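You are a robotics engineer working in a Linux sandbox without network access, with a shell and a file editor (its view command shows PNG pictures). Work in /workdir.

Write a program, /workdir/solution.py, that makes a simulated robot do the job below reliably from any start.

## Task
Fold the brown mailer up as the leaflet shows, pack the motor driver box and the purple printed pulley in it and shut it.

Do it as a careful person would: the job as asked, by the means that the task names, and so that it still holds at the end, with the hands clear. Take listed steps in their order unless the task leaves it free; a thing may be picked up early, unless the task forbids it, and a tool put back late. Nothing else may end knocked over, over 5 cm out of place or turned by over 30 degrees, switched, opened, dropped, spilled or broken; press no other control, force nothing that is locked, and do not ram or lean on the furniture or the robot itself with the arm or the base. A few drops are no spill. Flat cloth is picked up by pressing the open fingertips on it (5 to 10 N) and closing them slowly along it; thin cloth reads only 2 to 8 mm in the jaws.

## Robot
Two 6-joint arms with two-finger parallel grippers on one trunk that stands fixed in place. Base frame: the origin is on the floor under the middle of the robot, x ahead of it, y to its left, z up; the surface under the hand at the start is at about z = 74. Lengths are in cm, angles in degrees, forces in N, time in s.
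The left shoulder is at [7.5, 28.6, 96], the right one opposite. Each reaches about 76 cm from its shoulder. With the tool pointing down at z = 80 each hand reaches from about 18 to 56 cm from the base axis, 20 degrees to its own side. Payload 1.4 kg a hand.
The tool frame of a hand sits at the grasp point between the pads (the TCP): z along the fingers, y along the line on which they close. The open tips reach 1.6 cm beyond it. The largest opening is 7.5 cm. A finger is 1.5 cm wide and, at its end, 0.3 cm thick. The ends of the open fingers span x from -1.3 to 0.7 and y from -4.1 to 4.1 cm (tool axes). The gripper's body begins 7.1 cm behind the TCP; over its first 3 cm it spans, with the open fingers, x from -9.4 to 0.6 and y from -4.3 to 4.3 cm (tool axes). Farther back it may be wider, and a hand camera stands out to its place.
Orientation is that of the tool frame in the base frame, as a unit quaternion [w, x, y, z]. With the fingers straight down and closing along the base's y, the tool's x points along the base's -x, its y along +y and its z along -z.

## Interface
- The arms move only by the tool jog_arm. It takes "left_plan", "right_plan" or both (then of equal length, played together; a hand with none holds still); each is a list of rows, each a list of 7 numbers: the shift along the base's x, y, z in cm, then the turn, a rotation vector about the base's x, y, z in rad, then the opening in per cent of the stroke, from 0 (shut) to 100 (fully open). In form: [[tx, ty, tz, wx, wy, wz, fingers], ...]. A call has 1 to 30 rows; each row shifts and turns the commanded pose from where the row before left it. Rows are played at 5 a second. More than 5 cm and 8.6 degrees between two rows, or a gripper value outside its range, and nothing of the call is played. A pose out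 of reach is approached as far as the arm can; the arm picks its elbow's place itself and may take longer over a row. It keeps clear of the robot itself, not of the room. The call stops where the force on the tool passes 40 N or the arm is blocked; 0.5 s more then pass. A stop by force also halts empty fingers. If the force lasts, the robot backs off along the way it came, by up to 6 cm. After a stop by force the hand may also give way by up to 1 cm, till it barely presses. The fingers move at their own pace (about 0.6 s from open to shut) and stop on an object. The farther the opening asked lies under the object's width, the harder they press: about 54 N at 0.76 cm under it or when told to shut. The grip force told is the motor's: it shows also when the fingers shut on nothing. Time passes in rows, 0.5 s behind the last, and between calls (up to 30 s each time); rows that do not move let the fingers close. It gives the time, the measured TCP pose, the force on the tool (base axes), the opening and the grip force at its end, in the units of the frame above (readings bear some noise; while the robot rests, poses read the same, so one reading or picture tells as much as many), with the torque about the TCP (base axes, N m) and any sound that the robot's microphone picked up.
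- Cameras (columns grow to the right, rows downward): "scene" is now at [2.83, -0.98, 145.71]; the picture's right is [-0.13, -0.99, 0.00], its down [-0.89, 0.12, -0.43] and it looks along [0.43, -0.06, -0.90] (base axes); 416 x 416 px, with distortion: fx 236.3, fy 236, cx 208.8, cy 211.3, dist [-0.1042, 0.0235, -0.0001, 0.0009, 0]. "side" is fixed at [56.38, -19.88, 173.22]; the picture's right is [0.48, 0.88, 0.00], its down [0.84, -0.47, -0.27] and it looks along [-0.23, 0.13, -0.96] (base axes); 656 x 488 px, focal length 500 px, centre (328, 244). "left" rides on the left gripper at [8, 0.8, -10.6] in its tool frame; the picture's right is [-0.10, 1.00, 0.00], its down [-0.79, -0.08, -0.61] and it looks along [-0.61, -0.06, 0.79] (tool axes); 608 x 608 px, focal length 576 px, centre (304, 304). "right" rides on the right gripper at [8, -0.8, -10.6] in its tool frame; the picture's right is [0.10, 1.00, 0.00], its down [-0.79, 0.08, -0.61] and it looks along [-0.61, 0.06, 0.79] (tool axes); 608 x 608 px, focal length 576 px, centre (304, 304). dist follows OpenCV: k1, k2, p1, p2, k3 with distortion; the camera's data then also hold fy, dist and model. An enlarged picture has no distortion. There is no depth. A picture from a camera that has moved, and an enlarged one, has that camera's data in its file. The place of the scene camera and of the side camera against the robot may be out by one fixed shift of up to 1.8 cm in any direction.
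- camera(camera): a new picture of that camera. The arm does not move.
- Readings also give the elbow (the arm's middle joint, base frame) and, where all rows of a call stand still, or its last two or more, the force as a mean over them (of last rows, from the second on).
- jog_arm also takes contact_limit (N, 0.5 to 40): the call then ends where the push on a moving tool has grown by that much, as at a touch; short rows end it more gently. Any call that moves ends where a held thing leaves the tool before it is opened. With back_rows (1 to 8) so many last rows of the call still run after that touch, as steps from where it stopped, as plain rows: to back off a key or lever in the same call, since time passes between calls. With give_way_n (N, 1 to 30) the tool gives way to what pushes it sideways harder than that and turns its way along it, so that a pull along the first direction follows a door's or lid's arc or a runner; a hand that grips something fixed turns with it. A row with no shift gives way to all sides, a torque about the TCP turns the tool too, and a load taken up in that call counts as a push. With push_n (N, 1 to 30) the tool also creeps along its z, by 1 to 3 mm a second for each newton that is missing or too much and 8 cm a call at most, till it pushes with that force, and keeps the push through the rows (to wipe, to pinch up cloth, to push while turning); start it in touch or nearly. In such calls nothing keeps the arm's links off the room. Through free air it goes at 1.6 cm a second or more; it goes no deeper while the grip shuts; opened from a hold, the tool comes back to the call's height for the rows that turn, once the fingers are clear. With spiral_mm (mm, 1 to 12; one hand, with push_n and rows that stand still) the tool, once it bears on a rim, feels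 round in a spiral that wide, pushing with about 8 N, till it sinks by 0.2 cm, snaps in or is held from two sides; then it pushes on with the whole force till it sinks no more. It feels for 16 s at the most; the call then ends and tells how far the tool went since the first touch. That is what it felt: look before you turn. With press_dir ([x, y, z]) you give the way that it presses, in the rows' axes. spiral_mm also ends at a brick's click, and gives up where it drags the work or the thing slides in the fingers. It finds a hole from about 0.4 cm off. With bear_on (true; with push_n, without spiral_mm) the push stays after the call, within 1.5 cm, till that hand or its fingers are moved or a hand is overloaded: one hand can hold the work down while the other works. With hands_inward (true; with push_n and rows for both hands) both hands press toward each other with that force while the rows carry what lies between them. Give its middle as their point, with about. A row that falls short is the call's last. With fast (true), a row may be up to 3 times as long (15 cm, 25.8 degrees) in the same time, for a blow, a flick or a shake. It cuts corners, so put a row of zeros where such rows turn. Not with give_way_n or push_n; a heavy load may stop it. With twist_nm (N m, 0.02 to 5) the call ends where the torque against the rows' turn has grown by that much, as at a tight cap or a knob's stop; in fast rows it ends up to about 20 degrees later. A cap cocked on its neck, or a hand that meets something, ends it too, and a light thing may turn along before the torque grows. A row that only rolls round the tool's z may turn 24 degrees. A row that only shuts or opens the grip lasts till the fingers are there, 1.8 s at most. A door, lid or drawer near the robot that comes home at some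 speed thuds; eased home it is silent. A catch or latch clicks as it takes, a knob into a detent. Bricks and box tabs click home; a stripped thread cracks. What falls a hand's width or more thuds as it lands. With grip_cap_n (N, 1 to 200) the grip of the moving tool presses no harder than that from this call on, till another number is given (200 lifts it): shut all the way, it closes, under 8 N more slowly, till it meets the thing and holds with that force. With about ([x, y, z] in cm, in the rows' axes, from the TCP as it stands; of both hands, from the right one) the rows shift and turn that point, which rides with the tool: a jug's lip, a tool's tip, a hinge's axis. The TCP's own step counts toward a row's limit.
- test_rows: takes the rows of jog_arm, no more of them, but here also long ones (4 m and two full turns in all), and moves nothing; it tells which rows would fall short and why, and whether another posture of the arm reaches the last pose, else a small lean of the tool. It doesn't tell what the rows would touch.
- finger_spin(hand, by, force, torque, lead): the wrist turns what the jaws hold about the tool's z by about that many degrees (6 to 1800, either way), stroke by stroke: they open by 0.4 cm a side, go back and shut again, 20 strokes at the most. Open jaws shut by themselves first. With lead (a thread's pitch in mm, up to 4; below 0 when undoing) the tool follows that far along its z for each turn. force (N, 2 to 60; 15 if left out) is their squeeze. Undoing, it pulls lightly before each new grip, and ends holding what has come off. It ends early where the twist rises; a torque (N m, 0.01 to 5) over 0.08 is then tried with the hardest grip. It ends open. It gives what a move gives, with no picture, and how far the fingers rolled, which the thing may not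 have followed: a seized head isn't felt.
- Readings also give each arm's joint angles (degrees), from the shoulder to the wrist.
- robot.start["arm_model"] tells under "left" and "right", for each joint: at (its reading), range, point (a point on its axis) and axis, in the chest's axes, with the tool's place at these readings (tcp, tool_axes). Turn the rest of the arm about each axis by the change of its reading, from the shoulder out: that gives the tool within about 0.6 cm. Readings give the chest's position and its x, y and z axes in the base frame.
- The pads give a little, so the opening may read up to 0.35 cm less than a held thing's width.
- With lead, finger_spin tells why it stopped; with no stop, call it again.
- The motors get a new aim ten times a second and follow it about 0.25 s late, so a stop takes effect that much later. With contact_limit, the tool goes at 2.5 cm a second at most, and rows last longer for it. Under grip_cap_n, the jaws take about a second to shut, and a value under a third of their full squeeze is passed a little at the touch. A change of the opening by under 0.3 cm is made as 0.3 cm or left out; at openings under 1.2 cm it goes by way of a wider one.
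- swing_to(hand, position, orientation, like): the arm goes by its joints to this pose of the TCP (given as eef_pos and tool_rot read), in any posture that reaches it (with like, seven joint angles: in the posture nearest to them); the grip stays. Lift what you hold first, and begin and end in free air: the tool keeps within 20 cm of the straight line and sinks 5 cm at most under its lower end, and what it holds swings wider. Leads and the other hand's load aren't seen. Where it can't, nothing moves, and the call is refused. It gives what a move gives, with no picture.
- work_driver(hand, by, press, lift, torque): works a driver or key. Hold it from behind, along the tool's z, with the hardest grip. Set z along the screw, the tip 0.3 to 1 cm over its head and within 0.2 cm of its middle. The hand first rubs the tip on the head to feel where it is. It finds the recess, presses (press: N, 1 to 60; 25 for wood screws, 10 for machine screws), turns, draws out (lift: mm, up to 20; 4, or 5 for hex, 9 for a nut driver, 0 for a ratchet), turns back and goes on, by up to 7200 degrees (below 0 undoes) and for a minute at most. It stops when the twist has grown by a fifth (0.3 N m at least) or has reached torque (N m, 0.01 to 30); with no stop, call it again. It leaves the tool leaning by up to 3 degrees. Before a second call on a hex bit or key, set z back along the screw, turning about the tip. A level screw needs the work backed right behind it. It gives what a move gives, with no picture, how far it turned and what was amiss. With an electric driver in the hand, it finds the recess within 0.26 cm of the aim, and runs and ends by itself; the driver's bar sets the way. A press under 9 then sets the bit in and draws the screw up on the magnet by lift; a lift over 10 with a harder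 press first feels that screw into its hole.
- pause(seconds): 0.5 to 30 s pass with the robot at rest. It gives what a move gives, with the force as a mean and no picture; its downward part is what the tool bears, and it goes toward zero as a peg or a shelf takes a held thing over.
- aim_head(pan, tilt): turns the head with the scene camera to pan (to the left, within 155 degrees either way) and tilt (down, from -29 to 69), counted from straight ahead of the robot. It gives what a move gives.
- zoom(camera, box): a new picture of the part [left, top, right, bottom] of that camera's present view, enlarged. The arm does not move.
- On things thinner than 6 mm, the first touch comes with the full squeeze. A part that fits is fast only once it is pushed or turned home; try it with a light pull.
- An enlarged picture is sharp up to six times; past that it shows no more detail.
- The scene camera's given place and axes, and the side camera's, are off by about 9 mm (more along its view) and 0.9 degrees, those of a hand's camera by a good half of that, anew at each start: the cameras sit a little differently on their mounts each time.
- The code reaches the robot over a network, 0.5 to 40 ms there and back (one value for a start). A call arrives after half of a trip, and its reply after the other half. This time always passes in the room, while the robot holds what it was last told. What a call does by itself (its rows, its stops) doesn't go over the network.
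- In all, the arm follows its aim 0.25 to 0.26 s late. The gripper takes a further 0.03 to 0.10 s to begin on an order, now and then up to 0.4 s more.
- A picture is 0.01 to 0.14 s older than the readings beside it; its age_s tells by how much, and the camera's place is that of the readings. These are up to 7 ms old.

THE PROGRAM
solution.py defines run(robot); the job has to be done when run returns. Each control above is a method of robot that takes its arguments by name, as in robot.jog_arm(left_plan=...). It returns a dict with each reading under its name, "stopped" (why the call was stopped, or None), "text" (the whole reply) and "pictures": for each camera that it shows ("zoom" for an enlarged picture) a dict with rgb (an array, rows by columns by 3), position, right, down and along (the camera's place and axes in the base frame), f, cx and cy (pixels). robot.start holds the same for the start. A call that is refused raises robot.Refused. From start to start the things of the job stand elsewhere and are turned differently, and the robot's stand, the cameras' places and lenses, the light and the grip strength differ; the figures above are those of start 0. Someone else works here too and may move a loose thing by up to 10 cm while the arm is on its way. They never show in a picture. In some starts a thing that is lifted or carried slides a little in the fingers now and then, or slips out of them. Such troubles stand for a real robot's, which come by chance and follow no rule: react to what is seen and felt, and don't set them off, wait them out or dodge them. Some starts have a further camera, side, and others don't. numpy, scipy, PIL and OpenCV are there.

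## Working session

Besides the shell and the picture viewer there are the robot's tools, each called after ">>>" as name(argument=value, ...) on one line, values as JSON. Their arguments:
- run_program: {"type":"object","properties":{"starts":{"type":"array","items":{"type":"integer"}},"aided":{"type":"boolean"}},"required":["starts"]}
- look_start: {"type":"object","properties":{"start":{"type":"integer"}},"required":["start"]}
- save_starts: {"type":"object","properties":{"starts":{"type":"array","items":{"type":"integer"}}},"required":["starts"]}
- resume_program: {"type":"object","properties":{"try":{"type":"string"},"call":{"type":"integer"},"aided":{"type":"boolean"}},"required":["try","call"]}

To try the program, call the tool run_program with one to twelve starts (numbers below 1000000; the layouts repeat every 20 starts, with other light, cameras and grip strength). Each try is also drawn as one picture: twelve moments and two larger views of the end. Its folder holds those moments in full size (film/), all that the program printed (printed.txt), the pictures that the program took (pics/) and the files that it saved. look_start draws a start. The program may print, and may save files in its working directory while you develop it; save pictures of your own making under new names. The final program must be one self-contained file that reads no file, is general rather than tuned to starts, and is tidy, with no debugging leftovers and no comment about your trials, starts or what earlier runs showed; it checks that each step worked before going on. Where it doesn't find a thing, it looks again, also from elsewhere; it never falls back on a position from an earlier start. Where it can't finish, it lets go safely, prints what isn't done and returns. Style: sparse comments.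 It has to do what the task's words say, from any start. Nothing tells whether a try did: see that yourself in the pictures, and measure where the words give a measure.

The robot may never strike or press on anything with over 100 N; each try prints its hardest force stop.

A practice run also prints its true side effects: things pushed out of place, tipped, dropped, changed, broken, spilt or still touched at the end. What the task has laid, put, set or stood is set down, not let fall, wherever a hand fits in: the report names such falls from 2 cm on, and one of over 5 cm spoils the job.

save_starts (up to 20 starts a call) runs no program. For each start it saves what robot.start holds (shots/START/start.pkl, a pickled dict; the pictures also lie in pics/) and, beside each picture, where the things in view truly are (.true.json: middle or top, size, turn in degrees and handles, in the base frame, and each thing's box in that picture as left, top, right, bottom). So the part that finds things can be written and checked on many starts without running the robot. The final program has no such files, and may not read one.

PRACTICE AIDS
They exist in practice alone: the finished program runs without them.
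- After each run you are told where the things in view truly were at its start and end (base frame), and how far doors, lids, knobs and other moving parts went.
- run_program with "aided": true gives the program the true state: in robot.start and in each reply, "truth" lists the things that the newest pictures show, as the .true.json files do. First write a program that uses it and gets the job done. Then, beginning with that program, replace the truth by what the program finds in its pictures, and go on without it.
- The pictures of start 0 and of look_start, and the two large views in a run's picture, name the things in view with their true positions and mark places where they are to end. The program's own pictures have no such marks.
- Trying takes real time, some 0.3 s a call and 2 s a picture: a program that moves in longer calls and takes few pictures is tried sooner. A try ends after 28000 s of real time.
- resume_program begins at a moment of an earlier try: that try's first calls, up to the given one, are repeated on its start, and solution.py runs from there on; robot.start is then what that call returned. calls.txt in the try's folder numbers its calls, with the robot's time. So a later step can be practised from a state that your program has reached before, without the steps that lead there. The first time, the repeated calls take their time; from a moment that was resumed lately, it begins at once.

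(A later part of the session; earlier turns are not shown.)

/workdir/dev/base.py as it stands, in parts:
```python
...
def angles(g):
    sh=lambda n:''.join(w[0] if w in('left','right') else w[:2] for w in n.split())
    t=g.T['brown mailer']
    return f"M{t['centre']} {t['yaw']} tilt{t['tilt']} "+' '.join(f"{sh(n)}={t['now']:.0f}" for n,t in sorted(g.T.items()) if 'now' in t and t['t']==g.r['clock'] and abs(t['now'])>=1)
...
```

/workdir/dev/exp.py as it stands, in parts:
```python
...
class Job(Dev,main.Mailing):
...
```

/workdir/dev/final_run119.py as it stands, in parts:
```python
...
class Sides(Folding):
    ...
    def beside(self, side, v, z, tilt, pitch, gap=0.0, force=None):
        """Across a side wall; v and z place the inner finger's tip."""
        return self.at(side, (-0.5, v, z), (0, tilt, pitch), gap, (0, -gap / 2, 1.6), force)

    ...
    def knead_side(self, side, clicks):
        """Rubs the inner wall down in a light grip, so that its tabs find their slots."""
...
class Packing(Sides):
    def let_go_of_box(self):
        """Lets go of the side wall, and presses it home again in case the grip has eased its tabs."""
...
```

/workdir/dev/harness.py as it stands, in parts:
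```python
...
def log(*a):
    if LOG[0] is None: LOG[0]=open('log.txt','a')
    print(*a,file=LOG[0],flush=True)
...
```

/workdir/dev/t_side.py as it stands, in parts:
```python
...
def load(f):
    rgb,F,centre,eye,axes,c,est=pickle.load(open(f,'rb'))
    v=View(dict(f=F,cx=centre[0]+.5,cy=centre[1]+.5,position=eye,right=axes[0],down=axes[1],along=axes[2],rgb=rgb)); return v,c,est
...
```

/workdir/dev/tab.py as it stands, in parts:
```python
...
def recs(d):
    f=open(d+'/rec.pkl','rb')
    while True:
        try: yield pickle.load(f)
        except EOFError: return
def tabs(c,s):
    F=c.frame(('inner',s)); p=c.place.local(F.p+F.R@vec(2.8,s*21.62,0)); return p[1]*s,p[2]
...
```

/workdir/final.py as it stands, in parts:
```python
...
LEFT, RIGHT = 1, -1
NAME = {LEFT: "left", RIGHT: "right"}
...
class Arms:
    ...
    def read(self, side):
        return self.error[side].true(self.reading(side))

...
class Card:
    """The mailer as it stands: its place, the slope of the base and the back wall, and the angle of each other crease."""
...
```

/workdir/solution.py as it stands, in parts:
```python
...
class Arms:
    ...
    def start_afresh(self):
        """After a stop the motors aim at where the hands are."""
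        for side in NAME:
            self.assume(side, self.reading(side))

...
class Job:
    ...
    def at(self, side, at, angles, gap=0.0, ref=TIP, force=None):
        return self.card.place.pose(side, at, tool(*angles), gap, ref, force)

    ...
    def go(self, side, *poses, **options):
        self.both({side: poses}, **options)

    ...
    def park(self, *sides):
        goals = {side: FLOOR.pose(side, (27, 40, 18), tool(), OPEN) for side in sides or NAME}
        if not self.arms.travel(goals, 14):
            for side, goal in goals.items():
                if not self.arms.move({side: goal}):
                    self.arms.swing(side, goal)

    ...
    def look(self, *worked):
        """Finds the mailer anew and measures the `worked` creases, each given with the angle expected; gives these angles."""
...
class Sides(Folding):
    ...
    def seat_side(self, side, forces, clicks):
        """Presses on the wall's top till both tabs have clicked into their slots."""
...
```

>>> run_program(starts=[242,246], aided=true)

```text
start 242: the program ran to its end; ended at 571 s after 407 calls; force stops 0; side effects: none; picture: runs/121_start242/film.png
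truly, at the start (base frame, cm): brown mailer middle [35.9, -9.9, 74.1], turned -90.0 degrees; motor driver box middle [43.6, 28.6, 74.9], turned 94.0 degrees; brown mailer inside top [36.3, -9.9, 74.3], turned -90.0 degrees; purple printed pulley middle [47.7, -35.5, 74.8], turned 162.0 degrees; brown mailer right wall top middle [35.9, -25.5, 74.1], turned to 0.0 degrees (shut 90.0, open 0.0); brown mailer right inner wall middle [35.9, -28.7, 74.1], turned to 0.0 degrees (shut 90.0, open 0.0); brown mailer right outer wall middle [35.9, -22.2, 74.1], turned to -0.0 degrees (shut 90.0, open 0.0); brown mailer right front ear middle [27.7, -21.2, 74.1], turned to -0.0 degrees (shut 90.0, open 0.0); brown mailer right back ear middle [44.1, -21.3, 74.1], turned to 0.0 degrees (shut 90.0, open 0.0); brown mailer left front ear middle [27.8, 1.5, 74.1], turned to -0.0 degrees (shut 90.0, open 0.0); brown mailer front wall middle [27.6, -9.9, 74.1], turned to 0.0 degrees (shut 90.0, open 0.0); brown mailer left wall top middle [36.0, 5.7, 74.1], turned to 0.0 degrees (shut 90.0, open 0.0); brown mailer left inner wall middle [36.0, 8.9, 74.1], turned to 0.0 degrees (shut 90.0, open 0.0); brown mailer left outer wall middle [36.0, 2.4, 74.1], turned to -0.0 degrees (shut 90.0, open 0.0); brown mailer right lid wing middle [52.5, -20.3, 74.1], turned to 0.0 degrees (shut 90.0, open 0.0); brown mailer back wall middle [44.3, -9.9, 74.1], turned to -0.0 degrees (shut 90.0, open 0.0)
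truly, at the end (base frame, cm): brown mailer middle [34.0, 0.5, 74.1], turned -89.0 degrees; motor driver box middle [35.1, 4.3, 75.2], turned -180.0 degrees; brown mailer inside top [34.4, 0.5, 74.3], turned -89.0 degrees; purple printed pulley middle [34.3, -3.0, 75.1], turned 178.0 degrees; brown mailer right wall top middle [34.2, -8.5, 80.1], turned to 79.1 degrees (shut 90.0, open 0.0); brown mailer left wall top middle [33.8, 9.5, 80.1], turned to 80.5 degrees (shut 90.0, open 0.0); brown mailer right front ear middle [31.1, -8.6, 77.0], turned to 89.5 degrees (shut 90.0, open 0.0); brown mailer right outer wall middle [34.2, -8.9, 77.1], turned to 89.6 degrees (shut 90.0, open 0.0); brown mailer left front ear middle [30.8, 9.4, 77.0], turned to 89.5 degrees (shut 90.0, open 0.0); brown mailer left outer wall middle [33.8, 9.8, 77.1], turned to 89.6 degrees (shut 90.0, open 0.0); brown mailer right inner wall middle [34.1, -8.2, 77.3], turned to 100.1 degrees (shut 90.0, open 0.0); brown mailer right lid wing middle [34.2, -7.7, 77.7], turned to 89.0 degrees (shut 90.0, open 0.0); brown mailer left inner wall middle [33.9, 9.1, 77.3], turned to 98.7 degrees (shut 90.0, open 0.0); brown mailer left lid wing middle [34.0, 8.7, 77.7], turned to 89.0 degrees (shut 90.0, open 0.0); brown mailer left back ear middle [36.8, 9.5, 76.9], turned to 89.5 degrees (shut 90.0, open 0.0); napkin middle [59.6, 43.8, 76.2], its own corners [[49.9, 45.8, 75.0], [54.1, 35.5, 74.1], [56.6, 37.0, 74.1], [70.3, 53.4, 74.1]], 23% lying open
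truly, parts that move: brown mailer right wall top turns from 90 (shut) to 0 (open) degrees: 0 at the start, 0 to 99.3 on the way, 79.1 at the end; brown mailer right inner wall turns from 90 (shut) to 0 (open) degrees: 0 at the start, 0 to 110.4 on the way, 100.1 at the end; brown mailer right outer wall turns from 90 (shut) to 0 (open) degrees: -0 at the start, -0.5 to 90.4 on the way, 89.6 at the end; brown mailer right front ear turns from 90 (shut) to 0 (open) degrees: -0 at the start, -0 to 165.3 on the way, 89.5 at the end; brown mailer right back ear turns from 90 (shut) to 0 (open) degrees: 0 at the start, -50.3 to 152 on the way, 89.5 at the end; brown mailer left front ear turns from 90 (shut) to 0 (open) degrees: -0 at the start, -0 to 163.2 on the way, 89.5 at the end; brown mailer front wall turns from 90 (shut) to 0 (open) degrees: 0 at the start, 0 to 89.7 on the way, 89.3 at the end; brown mailer left wall top turns from 90 (shut) to 0 (open) degrees: 0 at the start, -0.2 to 99.4 on the way, 80.5 at the end

start 246: the program ran to its end; ended at 619 s after 436 calls; force stops 0; side effects: none; picture: runs/121_start246/film.png
truly, at the start (base frame, cm): brown mailer middle [28.8, 10.2, 74.1], turned -84.0 degrees; motor driver box middle [44.8, 31.9, 74.9], turned -161.0 degrees; brown mailer inside top [29.2, 10.3, 74.3], turned -84.0 degrees; purple printed pulley middle [45.0, -22.1, 74.8], turned 141.0 degrees; brown mailer right inner wall middle [30.9, -8.5, 74.1], turned to 0.0 degrees (shut 90.0, open 0.0); brown mailer right wall top middle [30.5, -5.3, 74.1], turned to 0.0 degrees (shut 90.0, open 0.0); brown mailer right outer wall middle [30.1, -2.0, 74.1], turned to -0.0 degrees (shut 90.0, open 0.0); brown mailer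 right back ear middle [38.2, -0.2, 74.1], turned to 0.0 degrees (shut 90.0, open 0.0); brown mailer right front ear middle [21.9, -2.0, 74.1], turned to -0.0 degrees (shut 90.0, open 0.0); brown mailer right lid wing middle [46.4, 1.8, 74.1], turned to 0.0 degrees (shut 90.0, open 0.0); brown mailer back wall middle [37.1, 11.1, 74.1], turned to -0.0 degrees (shut 90.0, open 0.0); brown mailer front wall middle [20.5, 9.3, 74.1], turned to 0.0 degrees (shut 90.0, open 0.0); brown mailer lid middle [45.2, 12.1, 74.1], turned to -0.0 degrees (shut 90.0, open 0.0); napkin middle [54.6, 53.8, 76.2], its own corners [[44.9, 55.8, 75.0], [49.1, 45.5, 74.1], [51.6, 47.0, 74.1], [65.3, 63.4, 74.1]], 23% lying open; brown mailer tuck flap middle [53.0, 12.9, 74.1], turned to -0.0 degrees (shut 90.0, open 0.0); brown mailer left inner wall middle [26.7, 28.9, 74.1], turned to 0.0 degrees (shut 90.0, open 0.0)
truly, at the end (base frame, cm): brown mailer middle [33.0, 0.5, 74.1], turned -88.0 degrees; motor driver box middle [33.8, 4.4, 75.2], turned -178.0 degrees; brown mailer inside top [33.4, 0.5, 74.3], turned -88.0 degrees; purple printed pulley middle [33.3, -2.8, 75.1], turned 126.0 degrees; teal t-shirt middle [56.9, -42.0, 77.5], its own corners (two of the hem, then the upper outer ends) [[48.8, -41.5, 74.2], [56.4, -39.7, 74.1], [58.5, -51.8, 74.1], [50.8, -34.7, 74.3]], the middle of its top edge [66.1, -47.3, 74.2], 17% lying open; brown mailer right wall top middle [33.4, -8.5, 80.1], turned to 81.1 degrees (shut 90.0, open 0.0); brown mailer left wall top middle [32.7, 9.5, 80.1], turned to 79.9 degrees (shut 90.0, open 0.0); brown mailer right front ear middle [30.3, -8.6, 77.0], turned to 89.5 degrees (shut 90.0, open 0.0); brown mailer right outer wall middle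 [33.4, -8.8, 77.1], turned to 89.6 degrees (shut 90.0, open 0.0); brown mailer left front ear middle [29.6, 9.4, 77.0], turned to 89.5 degrees (shut 90.0, open 0.0); brown mailer left outer wall middle [32.7, 9.9, 77.1], turned to 89.6 degrees (shut 90.0, open 0.0); brown mailer right inner wall middle [33.4, -8.1, 77.3], turned to 98.1 degrees (shut 90.0, open 0.0); brown mailer left inner wall middle [32.7, 9.2, 77.3], turned to 99.3 degrees (shut 90.0, open 0.0); brown mailer right lid wing middle [33.4, -7.7, 77.7], turned to 89.0 degrees (shut 90.0, open 0.0); brown mailer left lid wing middle [32.8, 8.8, 77.7], turned to 89.0 degrees (shut 90.0, open 0.0); brown mailer right back ear middle [36.4, -8.4, 76.9], turned to 89.5 degrees (shut 90.0, open 0.0)
truly, parts that move: brown mailer right inner wall turns from 90 (shut) to 0 (open) degrees: 0 at the start, 0 to 105.3 on the way, 98.1 at the end; brown mailer right wall top turns from 90 (shut) to 0 (open) degrees: 0 at the start, -0.2 to 99.5 on the way, 81.1 at the end; brown mailer right outer wall turns from 90 (shut) to 0 (open) degrees: -0 at the start, -0 to 90.4 on the way, 89.6 at the end; brown mailer right back ear turns from 90 (shut) to 0 (open) degrees: 0 at the start, -52.3 to 158.2 on the way, 89.5 at the end; brown mailer right front ear turns from 90 (shut) to 0 (open) degrees: -0 at the start, -0 to 163.1 on the way, 89.5 at the end; brown mailer right lid wing turns from 90 (shut) to 0 (open) degrees: 0 at the start, -1 to 165.9 on the way, 89 at the end; brown mailer back wall turns from 90 (shut) to 0 (open) degrees: -0 at the start, -0 to 156.4 on the way, 91.1 at the end; brown mailer front wall turns from 90 (shut) to 0 (open) degrees: 0 at the start, 0 to 90.2 on the way, 89.3 at the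 end
```

```bash
cd /workdir; cp final.py solution.py; cmp solution.py dev/final_run119.py && echo restored; ls -d runs/121*; for k in 242 246; do echo == $k; grep -n -i -E 'click|^CK' runs/121_start$k/log.txt | cut -c1-170; done
```

```text
restored
runs/121_start242
runs/121_start246
== 242
8:CK calibrate call 49 clock 48 real 52
13:CK choose_lane call 56 clock 49 real 4
24:CK square_up call 69 clock 72 real 29
45:CK take_wing call 93 clock 113 real 54
56:CK slide_to_work call 103 clock 128 real 27
74:CK raise_back call 123 clock 164 real 51
92:CK raise_front call 141 clock 193 real 55
97:CK set_box call 145 clock 196 real 8
113:CK ears1 call 163 clock 228 real 65
123:CK raise1 call 172 clock 240 real 25
133:CK nudge1 call 181 clock 256 real 35
144:   !! 192 ['heard: click, click']
151:CK lock1 call 197 clock 280 real 58
163:CK change_hands call 208 clock 294 real 31
179:CK ears2 call 226 clock 324 real 62
189:CK raise2 call 235 clock 335 real 26
195:   !! 241 ['heard: click, click', 'stopped in row 5 (left hand): the held thing left the tool; the commanded pose is now the measured one']
201:CK lock2 call 246 clock 350 real 35
229:CK pack1 call 282 clock 396 real 54
247:CK pack2 call 306 clock 420 real 31
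294:CK bend_wings call 354 clock 501 real 215
356:CK shut call 407 clock 571 real 119
== 246
8:CK calibrate call 47 clock 46 real 56
13:CK choose_lane call 54 clock 48 real 5
24:CK square_up call 67 clock 69 real 28
45:CK take_wing call 91 clock 111 real 54
56:CK slide_to_work call 101 clock 126 real 28
74:CK raise_back call 121 clock 162 real 52
92:CK raise_front call 139 clock 191 real 54
97:CK set_box call 143 clock 195 real 7
113:CK ears1 call 161 clock 226 real 64
123:CK raise1 call 170 clock 237 real 24
133:CK nudge1 call 179 clock 254 real 35
170:   !! 216 ['heard: click, click']
177:CK lock1 call 221 clock 324 real 164
189:CK change_hands call 232 clock 338 real 30
205:CK ears2 call 250 clock 368 real 63
215:CK raise2 call 259 clock 380 real 22
224:   !! 268 ['heard: click, click']
233:CK lock2 call 275 clock 403 real 54
261:CK pack1 call 311 clock 446 real 50
279:CK pack2 call 335 clock 470 real 31
326:CK bend_wings call 383 clock 550 real 204
388:CK shut call 436 clock 619 real 117
```

```bash
cd /workdir/dev; python3 - <<'E'
from tab import *
import re
def T(o,t,i):
    c=Card(0,0,0,{('outer',LEFT):o,('top',LEFT):t,('inner',LEFT):i}); return tuple(np.round(tabs(c,LEFT),3))
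for n,a in (('242 R',(89.7,76.9,102.2)),('246 L',(89.7,78,101.1)),('235 R',(89.6,78.6,100.5)),('usual',(89.6,80.5,98.7)),('deep',(89.6,81.6,97.6)),('057 noclick',(89.6,76,103))): print(n,a,*T(*a))
# state at the clicks and at the end, in aided runs
rows=[]
for d in sorted(glob.glob('/workdir/runs/09[0-6]_*')+glob.glob('/workdir/runs/09[89]_*')+glob.glob('/workdir/runs/1[012]*')):
    try: R=list(recs(d)); L=open(d+'/log.txt').read()
    except Exception: continue
    cl=[(int(n),s.count('click')) for n,s in re.findall(r'!! (\d+) .*?heard: ([a-z, ]*)',L) if 'click' in s]
    if not cl or not R: continue
    out=[]
    for n,k in cl:
        b=[c for m,_,c,_ in R if m<n]; a=[c for m,_,c,_ in R if m>=n]
        if not a or not b: continue
        s=max(NAME,key=lambda s:abs(a[0].angles['top',s]-b[-1].angles['top',s])+abs(a[0].angles['inner',s]-b[-1].angles['inner',s]))
        f=lambda c:'%.1f/%.1f'%(c.angles['top',s],c.angles['inner',s])
        rows.append((a[-1].angles['top',s],d[-12:],k,f(b[-1]),f(a[0]),f(a[-1]),'z %.3f>%.3f>%.3f'%tuple(tabs(c,s)[1] for c in (b[-1],a[0],a[-1]))))
rows.sort(); print(len(rows),'clicks per event',np.bincount([r[2] for r in rows]))
for r in rows[:8]: print(*r[1:])
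print('lowest tops at the click'); 
for r in sorted(rows,key=lambda r:float(r[4].split('/')[0]))[:6]: print(*r[1:])
E
sed -n 140,151p ../runs/121_start242/log.txt | cut -c1-150; sed -n 160,215p ../runs/120_start242/calls.txt | awk '{printf "%s:%s:%s ",$1,$2,substr($4,1,1)}'
```

```text
242 R (89.7, 76.9, 102.2) 8.598 0.424
246 L (89.7, 78, 101.1) 8.596 0.412
235 R (89.6, 78.6, 100.5) 8.595 0.406
usual (89.6, 80.5, 98.7) 8.6 0.385
deep (89.6, 81.6, 97.6) 8.598 0.372
057 noclick (89.6, 76, 103) 8.591 0.436
48 clicks per event [ 0  0 48]
/090_start42 2 79.2/101.1 79.6/100.8 77.2/101.9 z 0.389>0.385>0.421
100_start212 2 71.7/108.4 79.6/100.7 78.8/100.4 z 0.473>0.385>0.404
098_start206 2 68.4/111.6 79.6/100.7 78.9/100.3 z 0.509>0.385>0.403
121_start242 2 78.9/101.4 79.5/100.9 79.1/100.1 z 0.393>0.386>0.400
100_start200 2 79.0/101.4 79.5/100.8 79.5/99.7 z 0.392>0.386>0.396
100_start218 2 79.1/100.0 79.5/100.8 79.7/99.5 z 0.401>0.386>0.394
111_start229 2 77.4/102.9 79.5/100.8 79.7/99.5 z 0.410>0.386>0.394
098_start206 2 79.7/99.5 79.7/100.6 79.8/99.4 z 0.394>0.384>0.393
lowest tops at the click
100_start214 2 72.5/107.7 78.2/101.0 80.2/99.0 z 0.464>0.411>0.388
121_start242 2 78.9/101.4 79.5/100.9 79.1/100.1 z 0.393>0.386>0.400
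100_start200 2 79.0/101.4 79.5/100.8 79.5/99.7 z 0.392>0.386>0.396
100_start218 2 79.1/100.0 79.5/100.8 79.7/99.5 z 0.401>0.386>0.394
111_start229 2 77.4/102.9 79.5/100.8 79.7/99.5 z 0.410>0.386>0.394
121_start246 2 79.0/101.3 79.5/100.9 79.9/99.3 z 0.392>0.386>0.391
   !! 188 ['stopped in row 6 (right hand): the held thing left the tool; the commanded pose is now the measured one']
189 roll_s134: M37.2,-3.3,1 Rinner=103 Rtop=76 | r -1.0,-8.9,1.8 e1.1,0.9,0.7 r1,-3,-0 F1,1,2 w1.3 f+/Rfear0.2@4 f+/Router*@3 f+/Rtop*@4 f-/Rinner0.3@
190 knead_140: Rinner=101 Rtop=78 | r -1.2,-8.8,2.1 e-0.4,-0.0,-0.4 r-1,1,1 F2,2,-3 w1.6 f+/Rfear0.3@2 f+/Router*@3 f+/Rtop*@3
191 knead_141: | r -1.2,-8.9,2.1 e-0.4,0.2,-0.3 r0,1,1 F1,0,-0 w1.0 f+/Rfear0.2@3 f+/Router*@2 f+/Rtop*@4 f-/Rtop0.3@4 f-/Rinner0.1@1
   !! 192 ['heard: click, click']
192 knead_142: | r -1.6,-8.9,1.0 e3.1,2.2,1.7 r4,-7,-1 F-0,0,9 w0.9 f+/Rfear0.1@4 f+/Router*@3 f+/Rtop*@5 f-/Rtop0.3@5 f-/Rinner0.1@1
193 knead_143: | r -1.3,-8.8,1.2 e-0.5,0.4,0.1 r1,1,-0 F1,1,4 w0.9 f+/Rfear*@4 f+/Router*@2 f+/Rtop*@5 f+/Rinner0.3@4 f-/Rinner0.2@1
194 knead_144: | r -1.4,-9.2,1.0 e-0.6,-0.1,-0.5 r-1,1,1 F1,1,-1 w4.0 
195 knead_145: | r -1.2,-9.2,8.3 e-0.4,-0.1,-0.7 r-1,1,1 F2,0,-2 w4.0 
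196 look lock_side d0.2 y1 q0.95
197 =lock1: M37.2,-3.3,1 back=88? front=88 Lbe=-17 Rbe=90 Rfe=90 Rinner=100 Router=90 Rtop=80 
CK lock1 call 197 clock 280 real 58
160:226.8:j 161:228.5:j 162:228.5:z 163:231.7:j 164:234.5:j 165:236.5:j 166:239.3:j 167:240.9:j 168:242.7:j 169:244.4:j 170:244.4:z 171:247.0:j 172:248.9:j 173:250.0:j 174:251.2:j 175:252.8:j 176:254.4:j 177:255.7:j 178:256.9:j 179:258.8:j 180:262.3:j 181:263.7:j 182:264.6:j 183:266.5:j 184:271.5:j 185:273.0:j 186:274.0:j 187:275.1:j 188:275.1:z 189:276.5:j 190:277.6:j 191:280.5:j 192:281.5:j 193:283.2:j 194:284.3:j 195:286.2:j 196:287.1:j 197:288.0:j 198:288.0:z 199:290.7:j 200:292.1:j 201:293.8:j 202:294.9:j 203:296.2:j 204:300.4:j 205:301.6:j 206:303.1:j 207:304.5:j 208:306.2:j 209:307.9:j 210:309.1:j 211:311.2:j 212:312.5:j 213:314.2:j 214:317.4:j 215:317.4:z 
```

```bash
cd /workdir/dev; python3 - <<'E'
from tab import *
for d in ('121_start242','121_start246','090_start42','100_start212','098_start206'):
    R=list(recs('/workdir/runs/'+d))
    for s in NAME:
        last=None; out=[]
        for n,name,c,H in R:
            t=c.angles['top',s]
            if last is None and 79.3<t<82 and 97<c.angles['inner',s]<102 or last is not None and abs(t-last)>0.35:
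                out.append(f'{n}{name[:9]}:{t:.1f}'); last=t
        print(d,NAME[s],' '.join(out)[:330])
E
sed -n 245,275p ../runs/120_start242/calls.txt | awk '{printf "%s:%s:%s ",$1,$2,substr($4,1,1)}'; cat exp_base.py | head -30; cat stub.py
```

```text
121_start242 left 242roll_s134:80.4
121_start242 right 192knead_142:79.5 242roll_s134:78.9
121_start246 left 216knead_142:79.5 256push_s72:79.9
121_start246 right 267roll_s134:79.6 268knead_140:80.4 269knead_141:80.9
090_start42 left 302seat_s154:80.7
090_start42 right 194knead_142:79.6 234push_s72:80.1 244roll_s134:78.9 265roll_s133:79.3 267roll_s134:78.0 290roll_s134:77.0
100_start212 left 193knead_142:79.6 201change182:79.2 206steady12:78.8 229steady12:78.4 241roll_s133:77.9 243roll_s134:77.5 256seat_s155:78.7
100_start212 right 243roll_s134:81.3
098_start206 left 191knead_142:79.6 239roll_s132:79.1 242roll_s134:78.7
098_start206 right 242roll_s134:79.5
245:367.5:z 246:370.6:j 247:371.5:j 248:373.2:j 249:374.4:j 250:374.4:z 251:377.7:j 252:378.6:j 253:379.9:j 254:381.2:j 255:383.0:j 256:386.7:j 257:389.1:j 258:389.1:z 259:389.3:z 260:389.5:z 261:393.1:j 262:393.1:c 263:394.3:j 264:398.3:j 265:398.3:c 266:401.4:j 267:401.4:z 268:401.7:c 269:404.1:j 270:404.1:c 271:405.3:j 272:407.0:j 273:407.7:j 274:409.1:j 275:410.2:j from tools import *
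import pack, lid, main
class Everything:
    def __contains__(s,n): return True
class Job(Dev,main.Mailing):
    LOUD=Everything(); PICS=()
    def ears1(s): s.fold_ears(s.lead)
    def nudge1(s): s.right_back(s.lead)
    def raise1(s): s.raise_side(s.lead)
    def lock1(s): s.lock_side(s.lead)
    def ears2(s):
        s.fold_ears(-s.lead)
    def raise2(s): s.raise_side(-s.lead)
    def lock2(s): s.lock_side(-s.lead)
    def pack1(s): s.let_go_of_box(); s.pack(pack.DRIVER)
    def pack2(s): s.pack(pack.PULLEY)
    def botch(s):
        side=-s.lead; s.loose=('lid',); s.card=s.card.bent(('back',90),('lid',1)); s.look()
        s.back_stop(-side); s.bend_tuck(side)
        W=lid.TUCK_WAY; lid.TUCK_WAY=[(9,42,7),(16,48,7),(23,53,7),(30,55,7)]+[(l,55,7) for l in range(37,BOTCH,7)]
        s.fold_tuck(side); lid.TUCK_WAY=W
        if BOTCH>70: s.press_home(side)
        s.stand_beside(side); s.leave_back(-side)
BOTCH=int(open('/workdir/dev/botch').read())
STAGES=['calibrate','choose_lane','square_up','take_wing','slide_to_work','raise_back','raise_front','set_box','ears1','raise1','nudge1','lock1','change_hands','ears2','raise2','lock2','pack1','pack2','bend_wings']+['botch']*(BOTCH>0)+['shut']
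import sys; sys.path[:0]=['/workdir/dev']
import harness, exp
def run(robot): harness.drive(robot, exp.Job, exp.STAGES, open('/workdir/dev/until').read().strip())
```

```bash
cd /workdir/dev; sed -n '/^def drive/,$p' harness.py | cut -c1-220; sed -n 236,257p ../runs/120_start242/calls.txt | awk '{printf "%s:%s:%s ",$1,$2,substr($4,1,1)}'; echo; sed -n 196,212p ../runs/121_start242/log.txt | cut -c1-130; ls -t ck | head -3; grep -n 'def ' harness.py | cut -c1-100
```

```text
def drive(robot,Job,stages,until=None):
    try: drive_(robot,Job,stages,until)
    finally: pass
def drive_(robot,Job,stages,until=None):
    spy=SPY[0]=Spy(robot); done=[]
    job=Job(spy); pickle.dump({k:v for k,v in robot.start.items() if k not in('pictures','truth')},open('jog.pkl','wb'))
    if robot.start['clock']>1:
        f='/workdir/dev/ck/'+key(robot.start)+'.pkl'
        if not os.path.exists(f):
            r=robot.start; d=lambda g:np.abs(np.array(list(map(float,os.path.basename(g)[:-4].split('_'))))-np.array(list(map(float,key(r).split('_'))))).max()
            f=min(glob.glob('/workdir/dev/ck/*.pkl'),key=d); log('nearest checkpoint',d(f))
        D=pickle.load(open(f,'rb')); done=D['done']; spy.n=D['n']; spy.pic0=D['pic0']; spy.T={**D['T'],**spy.T}
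        for t in spy.T.values():
            if t['t']==0: t['t']=spy.n
        vars(job.arms).update(D['aim'])
        for k,v in D['job'].items():
            if k=='eyes': vars(job.eyes).update(v)
            else: setattr(job,k,v)
        if not hasattr(job,'link'): job.link=(true_place(),job.card.place)
        log('resumed after',done[-1],spy.n)
    for st in stages:
        name=st if isinstance(st,str) else st[0]+str(st[1])
        if name in done: continue
        t0=time.time()
        try:
            getattr(job,st)() if isinstance(st,str) else getattr(job,st[0])(*st[1:])
        except Exception:
            log('FAIL',*[f'{f.name}{f.lineno}' for f in traceback.extract_tb(sys.exc_info()[2])[1:] if f.name not in('both','go')],repr(sys.exc_info()[1])[:150]); truth('error'); return
        done=done+[name]
        if name=='calibrate': job.link=(true_place(),job.card.place)
        job.arms.now=spy.pause(seconds=0.5)
        truth('='+name,full=True)
        J={k:v for k,v in vars(job).items() if k not in('robot','arms','eyes')}
        if hasattr(job,'eyes'): J['eyes']={k:v for k,v in vars(job.eyes).items() if k not in('robot','arms')}
        pickle.dump(dict(done=done,n=spy.n,aim={k:v for k,v in vars(job.arms).items() if k not in('robot','now')},job=J,pic0=spy.pic0,T=spy.T),open('/workdir/dev/ck/'+key(spy.last)+'.pkl','wb'))
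        log(f'CK {name} call {spy.n} clock {spy.last["clock"]:.0f} real {time.time()-t0:.0f}')
        if name==until: break
236:351.1:j 237:356.5:j 238:358.2:j 239:359.1:j 240:360.3:j 241:363.5:j 242:364.4:j 243:365.9:j 244:367.5:j 245:367.5:z 246:370.6:j 247:371.5:j 248:373.2:j 249:374.4:j 250:374.4:z 251:377.7:j 252:378.6:j 253:379.9:j 254:381.2:j 255:383.0:j 256:386.7:j 257:389.1:j 
242 roll_s134: M38.4,-4.0,2 Linner=100 Ltop=80 | l -1.4,9.0,1.4 e0.8,-0.9,0.5 r-2,-1,0 F-3,2,2 w1.2 f+/Lfear0.2@4 f+/Louter*@3 f+/
243 knead_144: | l -1.3,9.2,1.2 e-0.3,0.1,-0.2 r0,1,-0 F1,-1,-1 w4.0 
244 knead_145: | l -1.3,9.3,8.4 e-0.4,0.2,-0.6 r0,1,-0 F-1,2,-2 w4.0 
245 look lock_side d0.3 y0 q0.93
246 =lock2: M38.4,-4.0,2 back=88? front=89 Lbe=90 Lfe=90 Linner=99 Louter=90 Ltop=80 Rbe=90 Rfe=90 Rinner=102 Router=90 Rtop=79 
CK lock2 call 246 clock 350 real 35
247 let_go10: | l -3.5,21.7,11.8 e-0.2,-0.1,-0.2 r0,0,-0 F4,-3,-0 w7.5 
248 steady12: M38.5,-3.9,2 | r -1.0,-8.8,3.1 e-0.2,-0.0,-0.1 r0,-0,-0 F0,1,-0 w0.9 f+/front0.2@5 f+/Rfear0.1@2 f+/Router*@2 f+/Rto
250 let_go13: M38.4,-3.8,2 | r -1.2,-9.0,10.7 e-0.4,-0.1,-0.5 r-0,1,1 F1,-0,-4 w3.5 
251 look let_go_of_box d0.3 y-0 q0.90
252 seat_s152: | r -1.3,-8.9,8.8 e-0.2,-0.0,-0.2 r-1,0,0 F-1,-0,2 w3.2 
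253 seat_s153: | r -1.3,-8.8,6.3 e-0.2,0.1,-0.0 r-1,0,0 F1,-0,1 w3.2 f+/Router0.1@0 f+/Rtop*@0 f+/Rinner0.1@-0 f-/Router0.1@0 f-/R
254 seat_s155: | r -1.4,-8.8,6.1 e1.3,0.9,2.0 r1,-4,0 F-0,-1,12 w3.2 f+/Router*@0 f+/Rtop*@0 f+/Rinner*@0 f-/Router*@0 f-/Rtop*@0 
255 seat_s155: | r -1.4,-8.8,6.0 e2.7,1.6,3.3 r2,-7,0 F-0,-0,20 w3.2 f+/Router*@0 f+/Rtop*@0 f+/Rinner*@0 f-/Rfear0.3@-0 f-/Router
256 seat_s158: | r -1.4,-8.9,8.4 e-0.3,-0.0,-0.6 r-1,0,0 F1,-0,-1 w3.2 
257 let_go16: | r -3.6,-21.8,11.7 e-0.2,0.2,-0.3 r0,1,1 F-1,1,-1 w7.5 
259 look pack d0.3 y0 q0.91
619.3_25.3_39.7_93.6_26.7_-39.3_93.5.pkl
571.2_26.1_40.3_93.9_28.0_-39.9_93.8.pkl
549.6_35.6_16.8_85.4_30.4_-21.1_87.2.pkl
6:def log(*a):
12:    def __init__(s,robot): s.robot=robot; s.start=robot.start; s.Refused=robot.Refused; s.n=0; s.
13:    def note(s,r):
15:    def __getattr__(s,name):
17:        def call(**kw):
29:def short(n): return n.replace('left ','L').replace('right ','R').replace('wall','').replace('fro
31:def truth(tag='',more='',full=False):
39:def true_place():
41:def state(arms,side,box=None,ref=(0,0,1.6)):
44:def project(pic,P):
51:def save(name,pic):
53:def snap(name,P,half=18,cams=('scene',)):
61:def key(r): return '_'.join(f'{x:.1f}' for x in [r['clock'],*r['left_eef_pos'],*r['right_eef_pos'
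62:def drive(robot,Job,stages,until=None):
65:def drive_(robot,Job,stages,until=None):
```

```bash
cd /workdir/dev; f=$(ls -t ck/349.*.pkl ck/350.*.pkl | head -1); python3 - <<E
import pickle,sys; sys.path[:0]=['/workdir/dev']
import harness,exp
D=pickle.load(open('$f','rb')); print('$f',D['done'][-1],D['n'],D['job']['lead'],D['job']['card'].place.origin)
E
python3 - <<E
s=open('harness.py').read()
if 'force_ck' not in s:
    s=s.replace("        if not os.path.exists(f):\n","        if os.path.exists('/workdir/dev/force_ck'): f=open('/workdir/dev/force_ck').read().strip()\n        if not os.path.exists(f):\n"); open('harness.py','w').write(s)
E
echo /workdir/dev/$f > force_ck; sed -n 12,14p harness.py | cut -c1-260; sed -n 29,38p harness.py | cut -c1-260
cp exp_base.py exp.py; cat >> exp.py <<'E'

def tops(s,tag):
    r=s.robot.camera(camera='scene'); import harness
    harness.log('TOPS',tag,*[f"{t['name'][13:]}={v}" for t in r['truth'] if 'right' in t['name'] and any(w in t['name'] for w in('top','inner')) for k,v in t.items() if isinstance(v,(int,float))])
def probe(s):
    import numpy as np
    side=s.holder; s.arms.start_afresh(); s.look(); tops(s,'before')
    for forces in ((10,18),(10,18,26),(15,26,32)):
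        s.seat_side(side,forces,s.arms.clicks); s.park(side); tops(s,forces); s.look()
        s.go(side,s.at(side,(-3,22,12),(0,0,20),7.5),step=4)
Job.probe=probe
STAGES=STAGES[:STAGES.index('lock2')+1]+['probe']
E
cp stub.py ../solution.py
```

```text
ck/350.2_36.4_5.6_83.7_36.3_-12.2_78.4.pkl lock2 246 -1 [37.83 -4.98 74.  ]
    def __init__(s,robot): s.robot=robot; s.start=robot.start; s.Refused=robot.Refused; s.n=0; s.T={}; s.last=robot.start; s.pic0=robot.start.get('pictures'); s.note(robot.start)
    def note(s,r):
        for t in r.get('truth') or []: s.T[t['name'].replace('brown mailer ','')]=dict(t,t=s.n)
def short(n): return n.replace('left ','L').replace('right ','R').replace('wall','').replace('front ear','fe').replace('back ear','be').replace('lid wing','wing').replace('flap','').replace(' ','')
SEEN={}
def truth(tag='',more='',full=False):
    s=SPY[0]; t=s.T.get('brown mailer')
    if not t: log(s.n,tag,more); return
    c=t['centre']; m=f"M{c[0]},{c[1]},{t['yaw']+90:.0f}"+(f" z{c[2]-74.15:.1f} t{t['tilt']}" if t['tilt']>1 or c[2]>74.35 else '')
    now={short(n):(t['now'],'' if t['t']==s.n else '?') for n,t in sorted(s.T.items()) if 'now' in t}
    out=[f'{k}={a:.0f}{q}' for k,(a,q) in now.items() if (abs(a)>=1.5 if full else abs(a-SEEN.get(k,0))>=2)]
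    SEEN.update({k:a for k,(a,q) in now.items() if full or abs(a-SEEN.get(k,0))>=2})
    log(f"{s.n} {tag}:",*([m] if full or m!=SEEN.get('M') else []),*out,more); SEEN['M']=m
```

>>> resume_program(try="120_start242", call=250, aided=true)

```text
start 242: the program ran to its end; ended at 422 s after 32 calls; force stops 0; side effects: none; picture: runs/122_start242/film.png
truly, at the start (base frame, cm): brown mailer middle [35.9, -9.9, 74.1], turned -90.0 degrees; motor driver box middle [43.6, 28.6, 74.9], turned 94.0 degrees; brown mailer inside top [36.3, -9.9, 74.3], turned -90.0 degrees; purple printed pulley middle [47.7, -35.5, 74.8], turned 162.0 degrees; brown mailer right wall top middle [35.9, -25.5, 74.1], turned to 0.0 degrees (shut 90.0, open 0.0); brown mailer right inner wall middle [35.9, -28.7, 74.1], turned to 0.0 degrees (shut 90.0, open 0.0); brown mailer right outer wall middle [35.9, -22.2, 74.1], turned to -0.0 degrees (shut 90.0, open 0.0); brown mailer right front ear middle [27.7, -21.2, 74.1], turned to -0.0 degrees (shut 90.0, open 0.0); brown mailer right back ear middle [44.1, -21.3, 74.1], turned to 0.0 degrees (shut 90.0, open 0.0); brown mailer left front ear middle [27.8, 1.5, 74.1], turned to -0.0 degrees (shut 90.0, open 0.0); brown mailer front wall middle [27.6, -9.9, 74.1], turned to 0.0 degrees (shut 90.0, open 0.0); brown mailer left wall top middle [36.0, 5.7, 74.1], turned to 0.0 degrees (shut 90.0, open 0.0); brown mailer left inner wall middle [36.0, 8.9, 74.1], turned to 0.0 degrees (shut 90.0, open 0.0); brown mailer left outer wall middle [36.0, 2.4, 74.1], turned to -0.0 degrees (shut 90.0, open 0.0); brown mailer right lid wing middle [52.5, -20.3, 74.1], turned to 0.0 degrees (shut 90.0, open 0.0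); brown mailer back wall middle [44.3, -9.9, 74.1], turned to -0.0 degrees (shut 90.0, open 0.0)
truly, at the end (base frame, cm): brown mailer middle [38.7, -3.6, 74.1], turned -86.0 degrees; motor driver box middle [43.6, 28.6, 74.9], turned 94.0 degrees; brown mailer inside top [39.1, -3.6, 74.3], turned -86.0 degrees; purple printed pulley middle [47.7, -35.5, 74.8], turned 162.0 degrees; brown mailer left lid wing middle [43.4, 7.1, 85.3], turned to 0.1 degrees (shut 90.0, open 0.0); brown mailer right lid wing middle [44.7, -13.6, 85.3], turned to 1.3 degrees (shut 90.0, open 0.0); brown mailer left wall top middle [38.1, 5.4, 80.1], turned to 80.5 degrees (shut 90.0, open 0.0); brown mailer right wall top middle [39.2, -12.6, 80.1], turned to 77.0 degrees (shut 90.0, open 0.0); brown mailer left front ear middle [35.0, 5.2, 77.0], turned to 89.5 degrees (shut 90.0, open 0.0); brown mailer left outer wall middle [38.1, 5.7, 77.1], turned to 89.6 degrees (shut 90.0, open 0.0); brown mailer left inner wall middle [38.1, 5.0, 77.3], turned to 98.7 degrees (shut 90.0, open 0.0); brown mailer right outer wall middle [39.2, -12.9, 77.1], turned to 89.7 degrees (shut 90.0, open 0.0); brown mailer right front ear middle [36.2, -12.8, 77.0], turned to 89.5 degrees (shut 90.0, open 0.0); brown mailer left back ear middle [41.1, 5.6, 77.0], turned to 89.5 degrees (shut 90.0, open 0.0); brown mailer right inner wall middle [39.2, -12.2, 77.3], turned to 102.1 degrees (shut 90.0, open 0.0); brown mailer right back ear middle [42.3, -12.4, 77.0], turned to 89.5 degrees (shut 90.0, open 0.0)
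truly, parts that move: brown mailer right wall top turns from 90 (shut) to 0 (open) degrees: 0 at the start, 0 to 91.6 on the way, 77 at the end; brown mailer right inner wall turns from 90 (shut) to 0 (open) degrees: 0 at the start, 0 to 114.7 on the way, 102.1 at the end; brown mailer right outer wall turns from 90 (shut) to 0 (open) degrees: -0 at the start, -0.4 to 90.4 on the way, 89.7 at the end; brown mailer right front ear turns from 90 (shut) to 0 (open) degrees: -0 at the start, -0 to 162.8 on the way, 89.5 at the end; brown mailer right back ear turns from 90 (shut) to 0 (open) degrees: 0 at the start, -47.2 to 155.6 on the way, 89.5 at the end; brown mailer left front ear turns from 90 (shut) to 0 (open) degrees: -0 at the start, -0 to 165.9 on the way, 89.5 at the end; brown mailer front wall turns from 90 (shut) to 0 (open) degrees: 0 at the start, 0 to 89.4 on the way, 89.4 at the end; brown mailer left wall top turns from 90 (shut) to 0 (open) degrees: 0 at the start, -0.2 to 99.4 on the way, 80.5 at the end
```

```bash
cd /workdir; cp final.py solution.py; cmp solution.py dev/final_run119.py && echo restored; d=$(ls -d runs/122*); grep -E 'TOPS|FAIL|click|resumed|seat_s155' $d/log.txt | cut -c1-170
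```

```text
restored
resumed after lock2 246
TOPS before right wall top=76.2 right inner wall=102.9
251 seat_s155: | r -1.0,-8.9,6.1 e1.7,0.8,2.0 r2,-3,-0 F0,-0,9 w3.0 f+/Router*@0 f+/Rtop*@0 f+/Rinner*@0 f-/Router*@0 f-/Rtop*@0 f-/Rinner*@-0
252 seat_s155: | r -1.0,-8.8,6.0 e3.0,1.5,3.4 r3,-6,-0 F1,0,18 w3.0 f+/Router*@0 f+/Rtop*@0 f+/Rinner*@-0 f-/Router*@0 f-/Rtop*@0 f-/Rinner*@0
TOPS (10, 18) right wall top=76.5
260 seat_s155: | r -1.2,-9.0,6.1 e1.7,0.8,2.0 r2,-3,-1 F0,-0,9 w3.0 f+/Router*@0 f+/Rtop*@0 f+/Rinner*@0 f-/Router*@0 f-/Rtop*@0 f-/Rinner*@0
261 seat_s155: | r -1.2,-9.1,6.0 e3.1,1.4,3.3 r3,-6,-1 F0,1,16 w3.0 f+/Router*@-0 f+/Rtop*@0 f+/Rinner*@0 f-/Router*@0 f-/Rtop*@0 f-/Rinner*@-0
262 seat_s155: | r -1.3,-9.1,5.9 e4.4,2.1,4.5 r5,-9,-1 F0,-1,23 w3.0 f+/Router*@0 f+/Rtop*@0 f+/Rinner*@0 f-/Rfear0.2@0 f-/Router*@0 f-/Rtop*@0 f-/Rinner*@0
TOPS (10, 18, 26) right wall top=77.0
270 seat_s155: | r -1.4,-9.0,6.1 e2.4,1.1,2.9 r3,-5,-0 F0,-1,12 w3.0 f+/Router*@-0 f+/Rtop*@0 f+/Rinner*@0 f-/Router*@0 f-/Rtop*@0 f-/Rinner*@0
271 seat_s155: | r -1.5,-9.1,5.9 e4.3,2.0,4.6 r4,-9,-0 F-1,0,23 w3.0 f+/Router*@0 f+/Rtop*@0 f+/Rinner*@0 f-/Rfear0.3@0 f-/Router*@0 f-/Rtop*@0 f-/Rinner*@0
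272 seat_s155: | r -1.8,-9.3,5.4 e5.2,2.3,5.1 r5,-11,-0 F-2,1,28 w3.0 f+/Router*@0 f+/Rtop*@1 f+/Rinner*@0 f-/Rfear*@0 f-/Router*@0 f-/Rtop*@1 f-/Rinner*@0
TOPS (15, 26, 32) right wall top=77.0
```

```bash
cd /workdir/dev
cp exp_base.py exp.py; cat >> exp.py <<'E'

def tops(s,tag):
    r=s.robot.camera(camera='scene'); import harness
    harness.log('TOPS',tag,*[f"{t['name'][13:]}={t['now']}" for t in r['truth'] if any(w in t['name'] for w in('wall top','inner'))])
def probe(s):
    side=s.holder; s.arms.start_afresh(); s.look(); tops(s,'before')
    for k in range(2):
        s.go(side,s.beside(side,7,9,0,26,4),step=3,turn=7.5)
        s.go(side,s.beside(side,7,2.4,0,26,4),step=2)
        s.knead_side(side,s.arms.clicks); s.go(side,s.at(side,(-3,22,12),(0,0,20),7.5),step=4); tops(s,k); s.look()
Job.probe=probe
STAGES=STAGES[:STAGES.index('lock2')+1]+['probe']
E
cp stub.py ../solution.py
```

```text
(no output)
```

>>> resume_program(try="120_start242", call=250, aided=true)

```text
start 242: the program ran to its end; ended at 424 s after 33 calls; force stops 0; side effects: none; picture: runs/123_start242/film.png
truly, at the start (base frame, cm): brown mailer middle [35.9, -9.9, 74.1], turned -90.0 degrees; motor driver box middle [43.6, 28.6, 74.9], turned 94.0 degrees; brown mailer inside top [36.3, -9.9, 74.3], turned -90.0 degrees; purple printed pulley middle [47.7, -35.5, 74.8], turned 162.0 degrees; brown mailer right wall top middle [35.9, -25.5, 74.1], turned to 0.0 degrees (shut 90.0, open 0.0); brown mailer right inner wall middle [35.9, -28.7, 74.1], turned to 0.0 degrees (shut 90.0, open 0.0); brown mailer right outer wall middle [35.9, -22.2, 74.1], turned to -0.0 degrees (shut 90.0, open 0.0); brown mailer right front ear middle [27.7, -21.2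, 74.1], turned to -0.0 degrees (shut 90.0, open 0.0); brown mailer right back ear middle [44.1, -21.3, 74.1], turned to 0.0 degrees (shut 90.0, open 0.0); brown mailer left front ear middle [27.8, 1.5, 74.1], turned to -0.0 degrees (shut 90.0, open 0.0); brown mailer front wall middle [27.6, -9.9, 74.1], turned to 0.0 degrees (shut 90.0, open 0.0); brown mailer left wall top middle [36.0, 5.7, 74.1], turned to 0.0 degrees (shut 90.0, open 0.0); brown mailer left inner wall middle [36.0, 8.9, 74.1], turned to 0.0 degrees (shut 90.0, open 0.0); brown mailer left outer wall middle [36.0, 2.4, 74.1], turned to -0.0 degrees (shut 90.0, open 0.0); brown mailer right lid wing middle [52.5, -20.3, 74.1], turned to 0.0 degrees (shut 90.0, open 0.0); brown mailer back wall middle [44.3, -9.9, 74.1], turned to -0.0 degrees (shut 90.0, open 0.0)
truly, at the end (base frame, cm): brown mailer middle [38.8, -3.6, 74.1], turned -87.0 degrees; motor driver box middle [43.6, 28.6, 74.9], turned 94.0 degrees; brown mailer inside top [39.2, -3.6, 74.3], turned -87.0 degrees; purple printed pulley middle [47.7, -35.5, 74.8], turned 162.0 degrees; brown mailer left lid wing middle [43.6, 7.1, 85.3], turned to 0.1 degrees (shut 90.0, open 0.0); brown mailer right lid wing middle [44.8, -13.6, 85.3], turned to 1.2 degrees (shut 90.0, open 0.0); brown mailer left wall top middle [38.2, 5.4, 80.1], turned to 80.5 degrees (shut 90.0, open 0.0); brown mailer right wall top middle [39.3, -12.6, 80.1], turned to 75.9 degrees (shut 90.0, open 0.0); brown mailer left outer wall middle [38.2, 5.7, 77.1], turned to 89.6 degrees (shut 90.0, open 0.0); brown mailer right outer wall middle [39.3, -12.9, 77.1], turned to 89.7 degrees (shut 90.0, open 0.0); brown mailer left inner wall middle [38.2, 5.0,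 77.3], turned to 98.7 degrees (shut 90.0, open 0.0); brown mailer right inner wall middle [39.3, -12.2, 77.3], turned to 103.2 degrees (shut 90.0, open 0.0); brown mailer lid middle [44.2, -3.3, 85.3], turned to 0.5 degrees (shut 90.0, open 0.0); brown mailer front wall middle [33.3, -3.9, 77.1], turned to 89.4 degrees (shut 90.0, open 0.0); brown mailer tuck flap middle [44.3, -3.3, 93.1], turned to 0.1 degrees (shut 90.0, open 0.0); brown mailer back wall middle [44.2, -3.3, 77.1], turned to 89.4 degrees (shut 90.0, open 0.0)
truly, parts that move: brown mailer right wall top turns from 90 (shut) to 0 (open) degrees: 0 at the start, 0 to 76.6 on the way, 75.9 at the end; brown mailer right inner wall turns from 90 (shut) to 0 (open) degrees: 0 at the start, 0 to 104.7 on the way, 103.2 at the end; brown mailer right outer wall turns from 90 (shut) to 0 (open) degrees: -0 at the start, -0 to 90.4 on the way, 89.7 at the end; brown mailer right front ear turns from 90 (shut) to 0 (open) degrees: -0 at the start, -0 to -0 on the way, -0 at the end; brown mailer right back ear turns from 90 (shut) to 0 (open) degrees: 0 at the start, 0 to 0 on the way, 0 at the end; brown mailer left front ear turns from 90 (shut) to 0 (open) degrees: -0 at the start, -0 to -0 on the way, -0 at the end; brown mailer front wall turns from 90 (shut) to 0 (open) degrees: 0 at the start, 0 to 89.4 on the way, 89.4 at the end; brown mailer left wall top turns from 90 (shut) to 0 (open) degrees: 0 at the start, 0 to 80.5 on the way, 80.5 at the end
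```

```bash
cd /workdir; cp final.py solution.py; cmp solution.py dev/final_run119.py && echo restored; d=$(ls -d runs/123*); grep -E 'TOPS|FAIL|!!|knead|look' $d/log.txt | sed -E 's/ f[+-]\/.*//' | cut -c1-150
```

```text
restored
247 look probe d0.3 y-0 q0.89
TOPS before right wall top=76.2 right inner wall=102.9 left wall top=80.5 left inner wall=98.7
251 knead_140: | r -0.3,-8.7,2.8 e0.5,0.0,0.3 r0,-1,-0 F-1,-2,-0 w1.8
252 knead_141: M38.5,-3.8,3 | r -0.4,-8.8,2.9 e0.6,0.3,0.5 r1,-1,-0 F-1,-1,1 w0.9
253 knead_142: M38.4,-3.7,2 | r -0.5,-8.8,2.6 e4.4,2.2,3.4 r4,-10,-1 F-3,-1,16 w0.9
254 knead_143: | r -0.1,-9.0,2.9 e0.6,0.2,0.3 r1,-1,-1 F-4,-2,1 w0.9
255 knead_140: M38.5,-3.7,3 | r -0.6,-8.7,2.8 e0.4,0.1,0.3 r0,-0,-0 F-0,1,0 w1.8
256 knead_141: | r -0.5,-8.9,2.8 e0.5,0.3,0.4 r1,-1,-0 F-0,-1,2 w0.9
257 knead_142: | r -1.0,-8.7,2.4 e6.4,3.3,4.5 r6,-14,-1 F-1,-1,23 w0.9
258 knead_143: M38.6,-3.6,3 | r -0.6,-8.8,2.9 e0.5,0.5,0.5 r1,-1,-0 F4,2,-0 w0.9
259 knead_144: | r -0.7,-9.0,2.0 e0.4,0.2,0.5 r-0,-1,-0 F-1,0,1 w4.0 
260 knead_145: | r -0.8,-9.1,9.0 e0.3,0.1,-0.0 r-0,-0,-0 F1,1,-2 w4.0 
TOPS 0 left wall top=80.5 right wall top=75.4 left inner wall=98.7 right inner wall=103.7
263 look probe d0.2 y-0 q0.92
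266 knead_140: | r -0.4,-8.6,2.6 e0.3,0.1,0.2 r0,-0,-0 F-1,-1,1 w1.8
267 knead_141: M38.7,-3.6,3 | r -0.3,-8.9,2.8 e0.5,0.2,0.4 r0,-1,-1 F-0,-0,1 w0.9
268 knead_142: | r -0.6,-8.8,2.0 e4.5,2.1,2.9 r4,-9,-1 F1,0,11 w0.9
269 knead_143: | r -0.2,-8.8,2.2 e0.5,0.3,0.2 r1,-1,-0 F4,2,-1 w0.9
270 knead_140: | r -0.4,-8.6,2.3 e0.4,0.1,-0.2 r-0,-0,-0 F1,1,-3 w1.8
271 knead_141: M38.8,-3.7,4 | r -0.7,-8.8,2.4 e0.4,0.2,-0.1 r0,-0,-0 F0,0,0 w0.9
272 knead_142: M38.7,-3.6,3 | r -1.0,-8.9,1.3 e6.4,3.0,3.6 r6,-13,-1 F1,0,14 w0.9
273 knead_143: M38.8,-3.6,3 | r -0.6,-8.9,1.7 e0.3,0.2,0.3 r1,-0,-0 F-1,-0,0 w0.9
274 knead_144: | r -0.6,-9.0,1.6 e0.3,0.0,0.1 r-0,-0,-0 F1,1,-2 w4.0 
275 knead_145: | r -0.4,-9.0,8.9 e0.5,0.1,-0.1 r-0,-0,-0 F0,-0,-2 w4.0 
TOPS 1 left wall top=80.5 right wall top=75.9 left inner wall=98.7 right inner wall=103.2
278 look probe d0.3 y1 q0.91
```

```bash
cd /workdir; cat > solution.py <<'E'
def run(robot):
    import re
    print(re.findall('heard:.*',robot.start['text']), robot.start['stopped'], robot.start['right_width'], robot.start['right_eef_pos'], robot.start['right_force'])
    r=robot.camera(camera='scene')
    print([(t['name'][13:],t['now']) for t in r['truth'] if 'now' in t and ('right' in t['name'] or 'left' not in t['name'])])
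E
```

```text
(no output)
```

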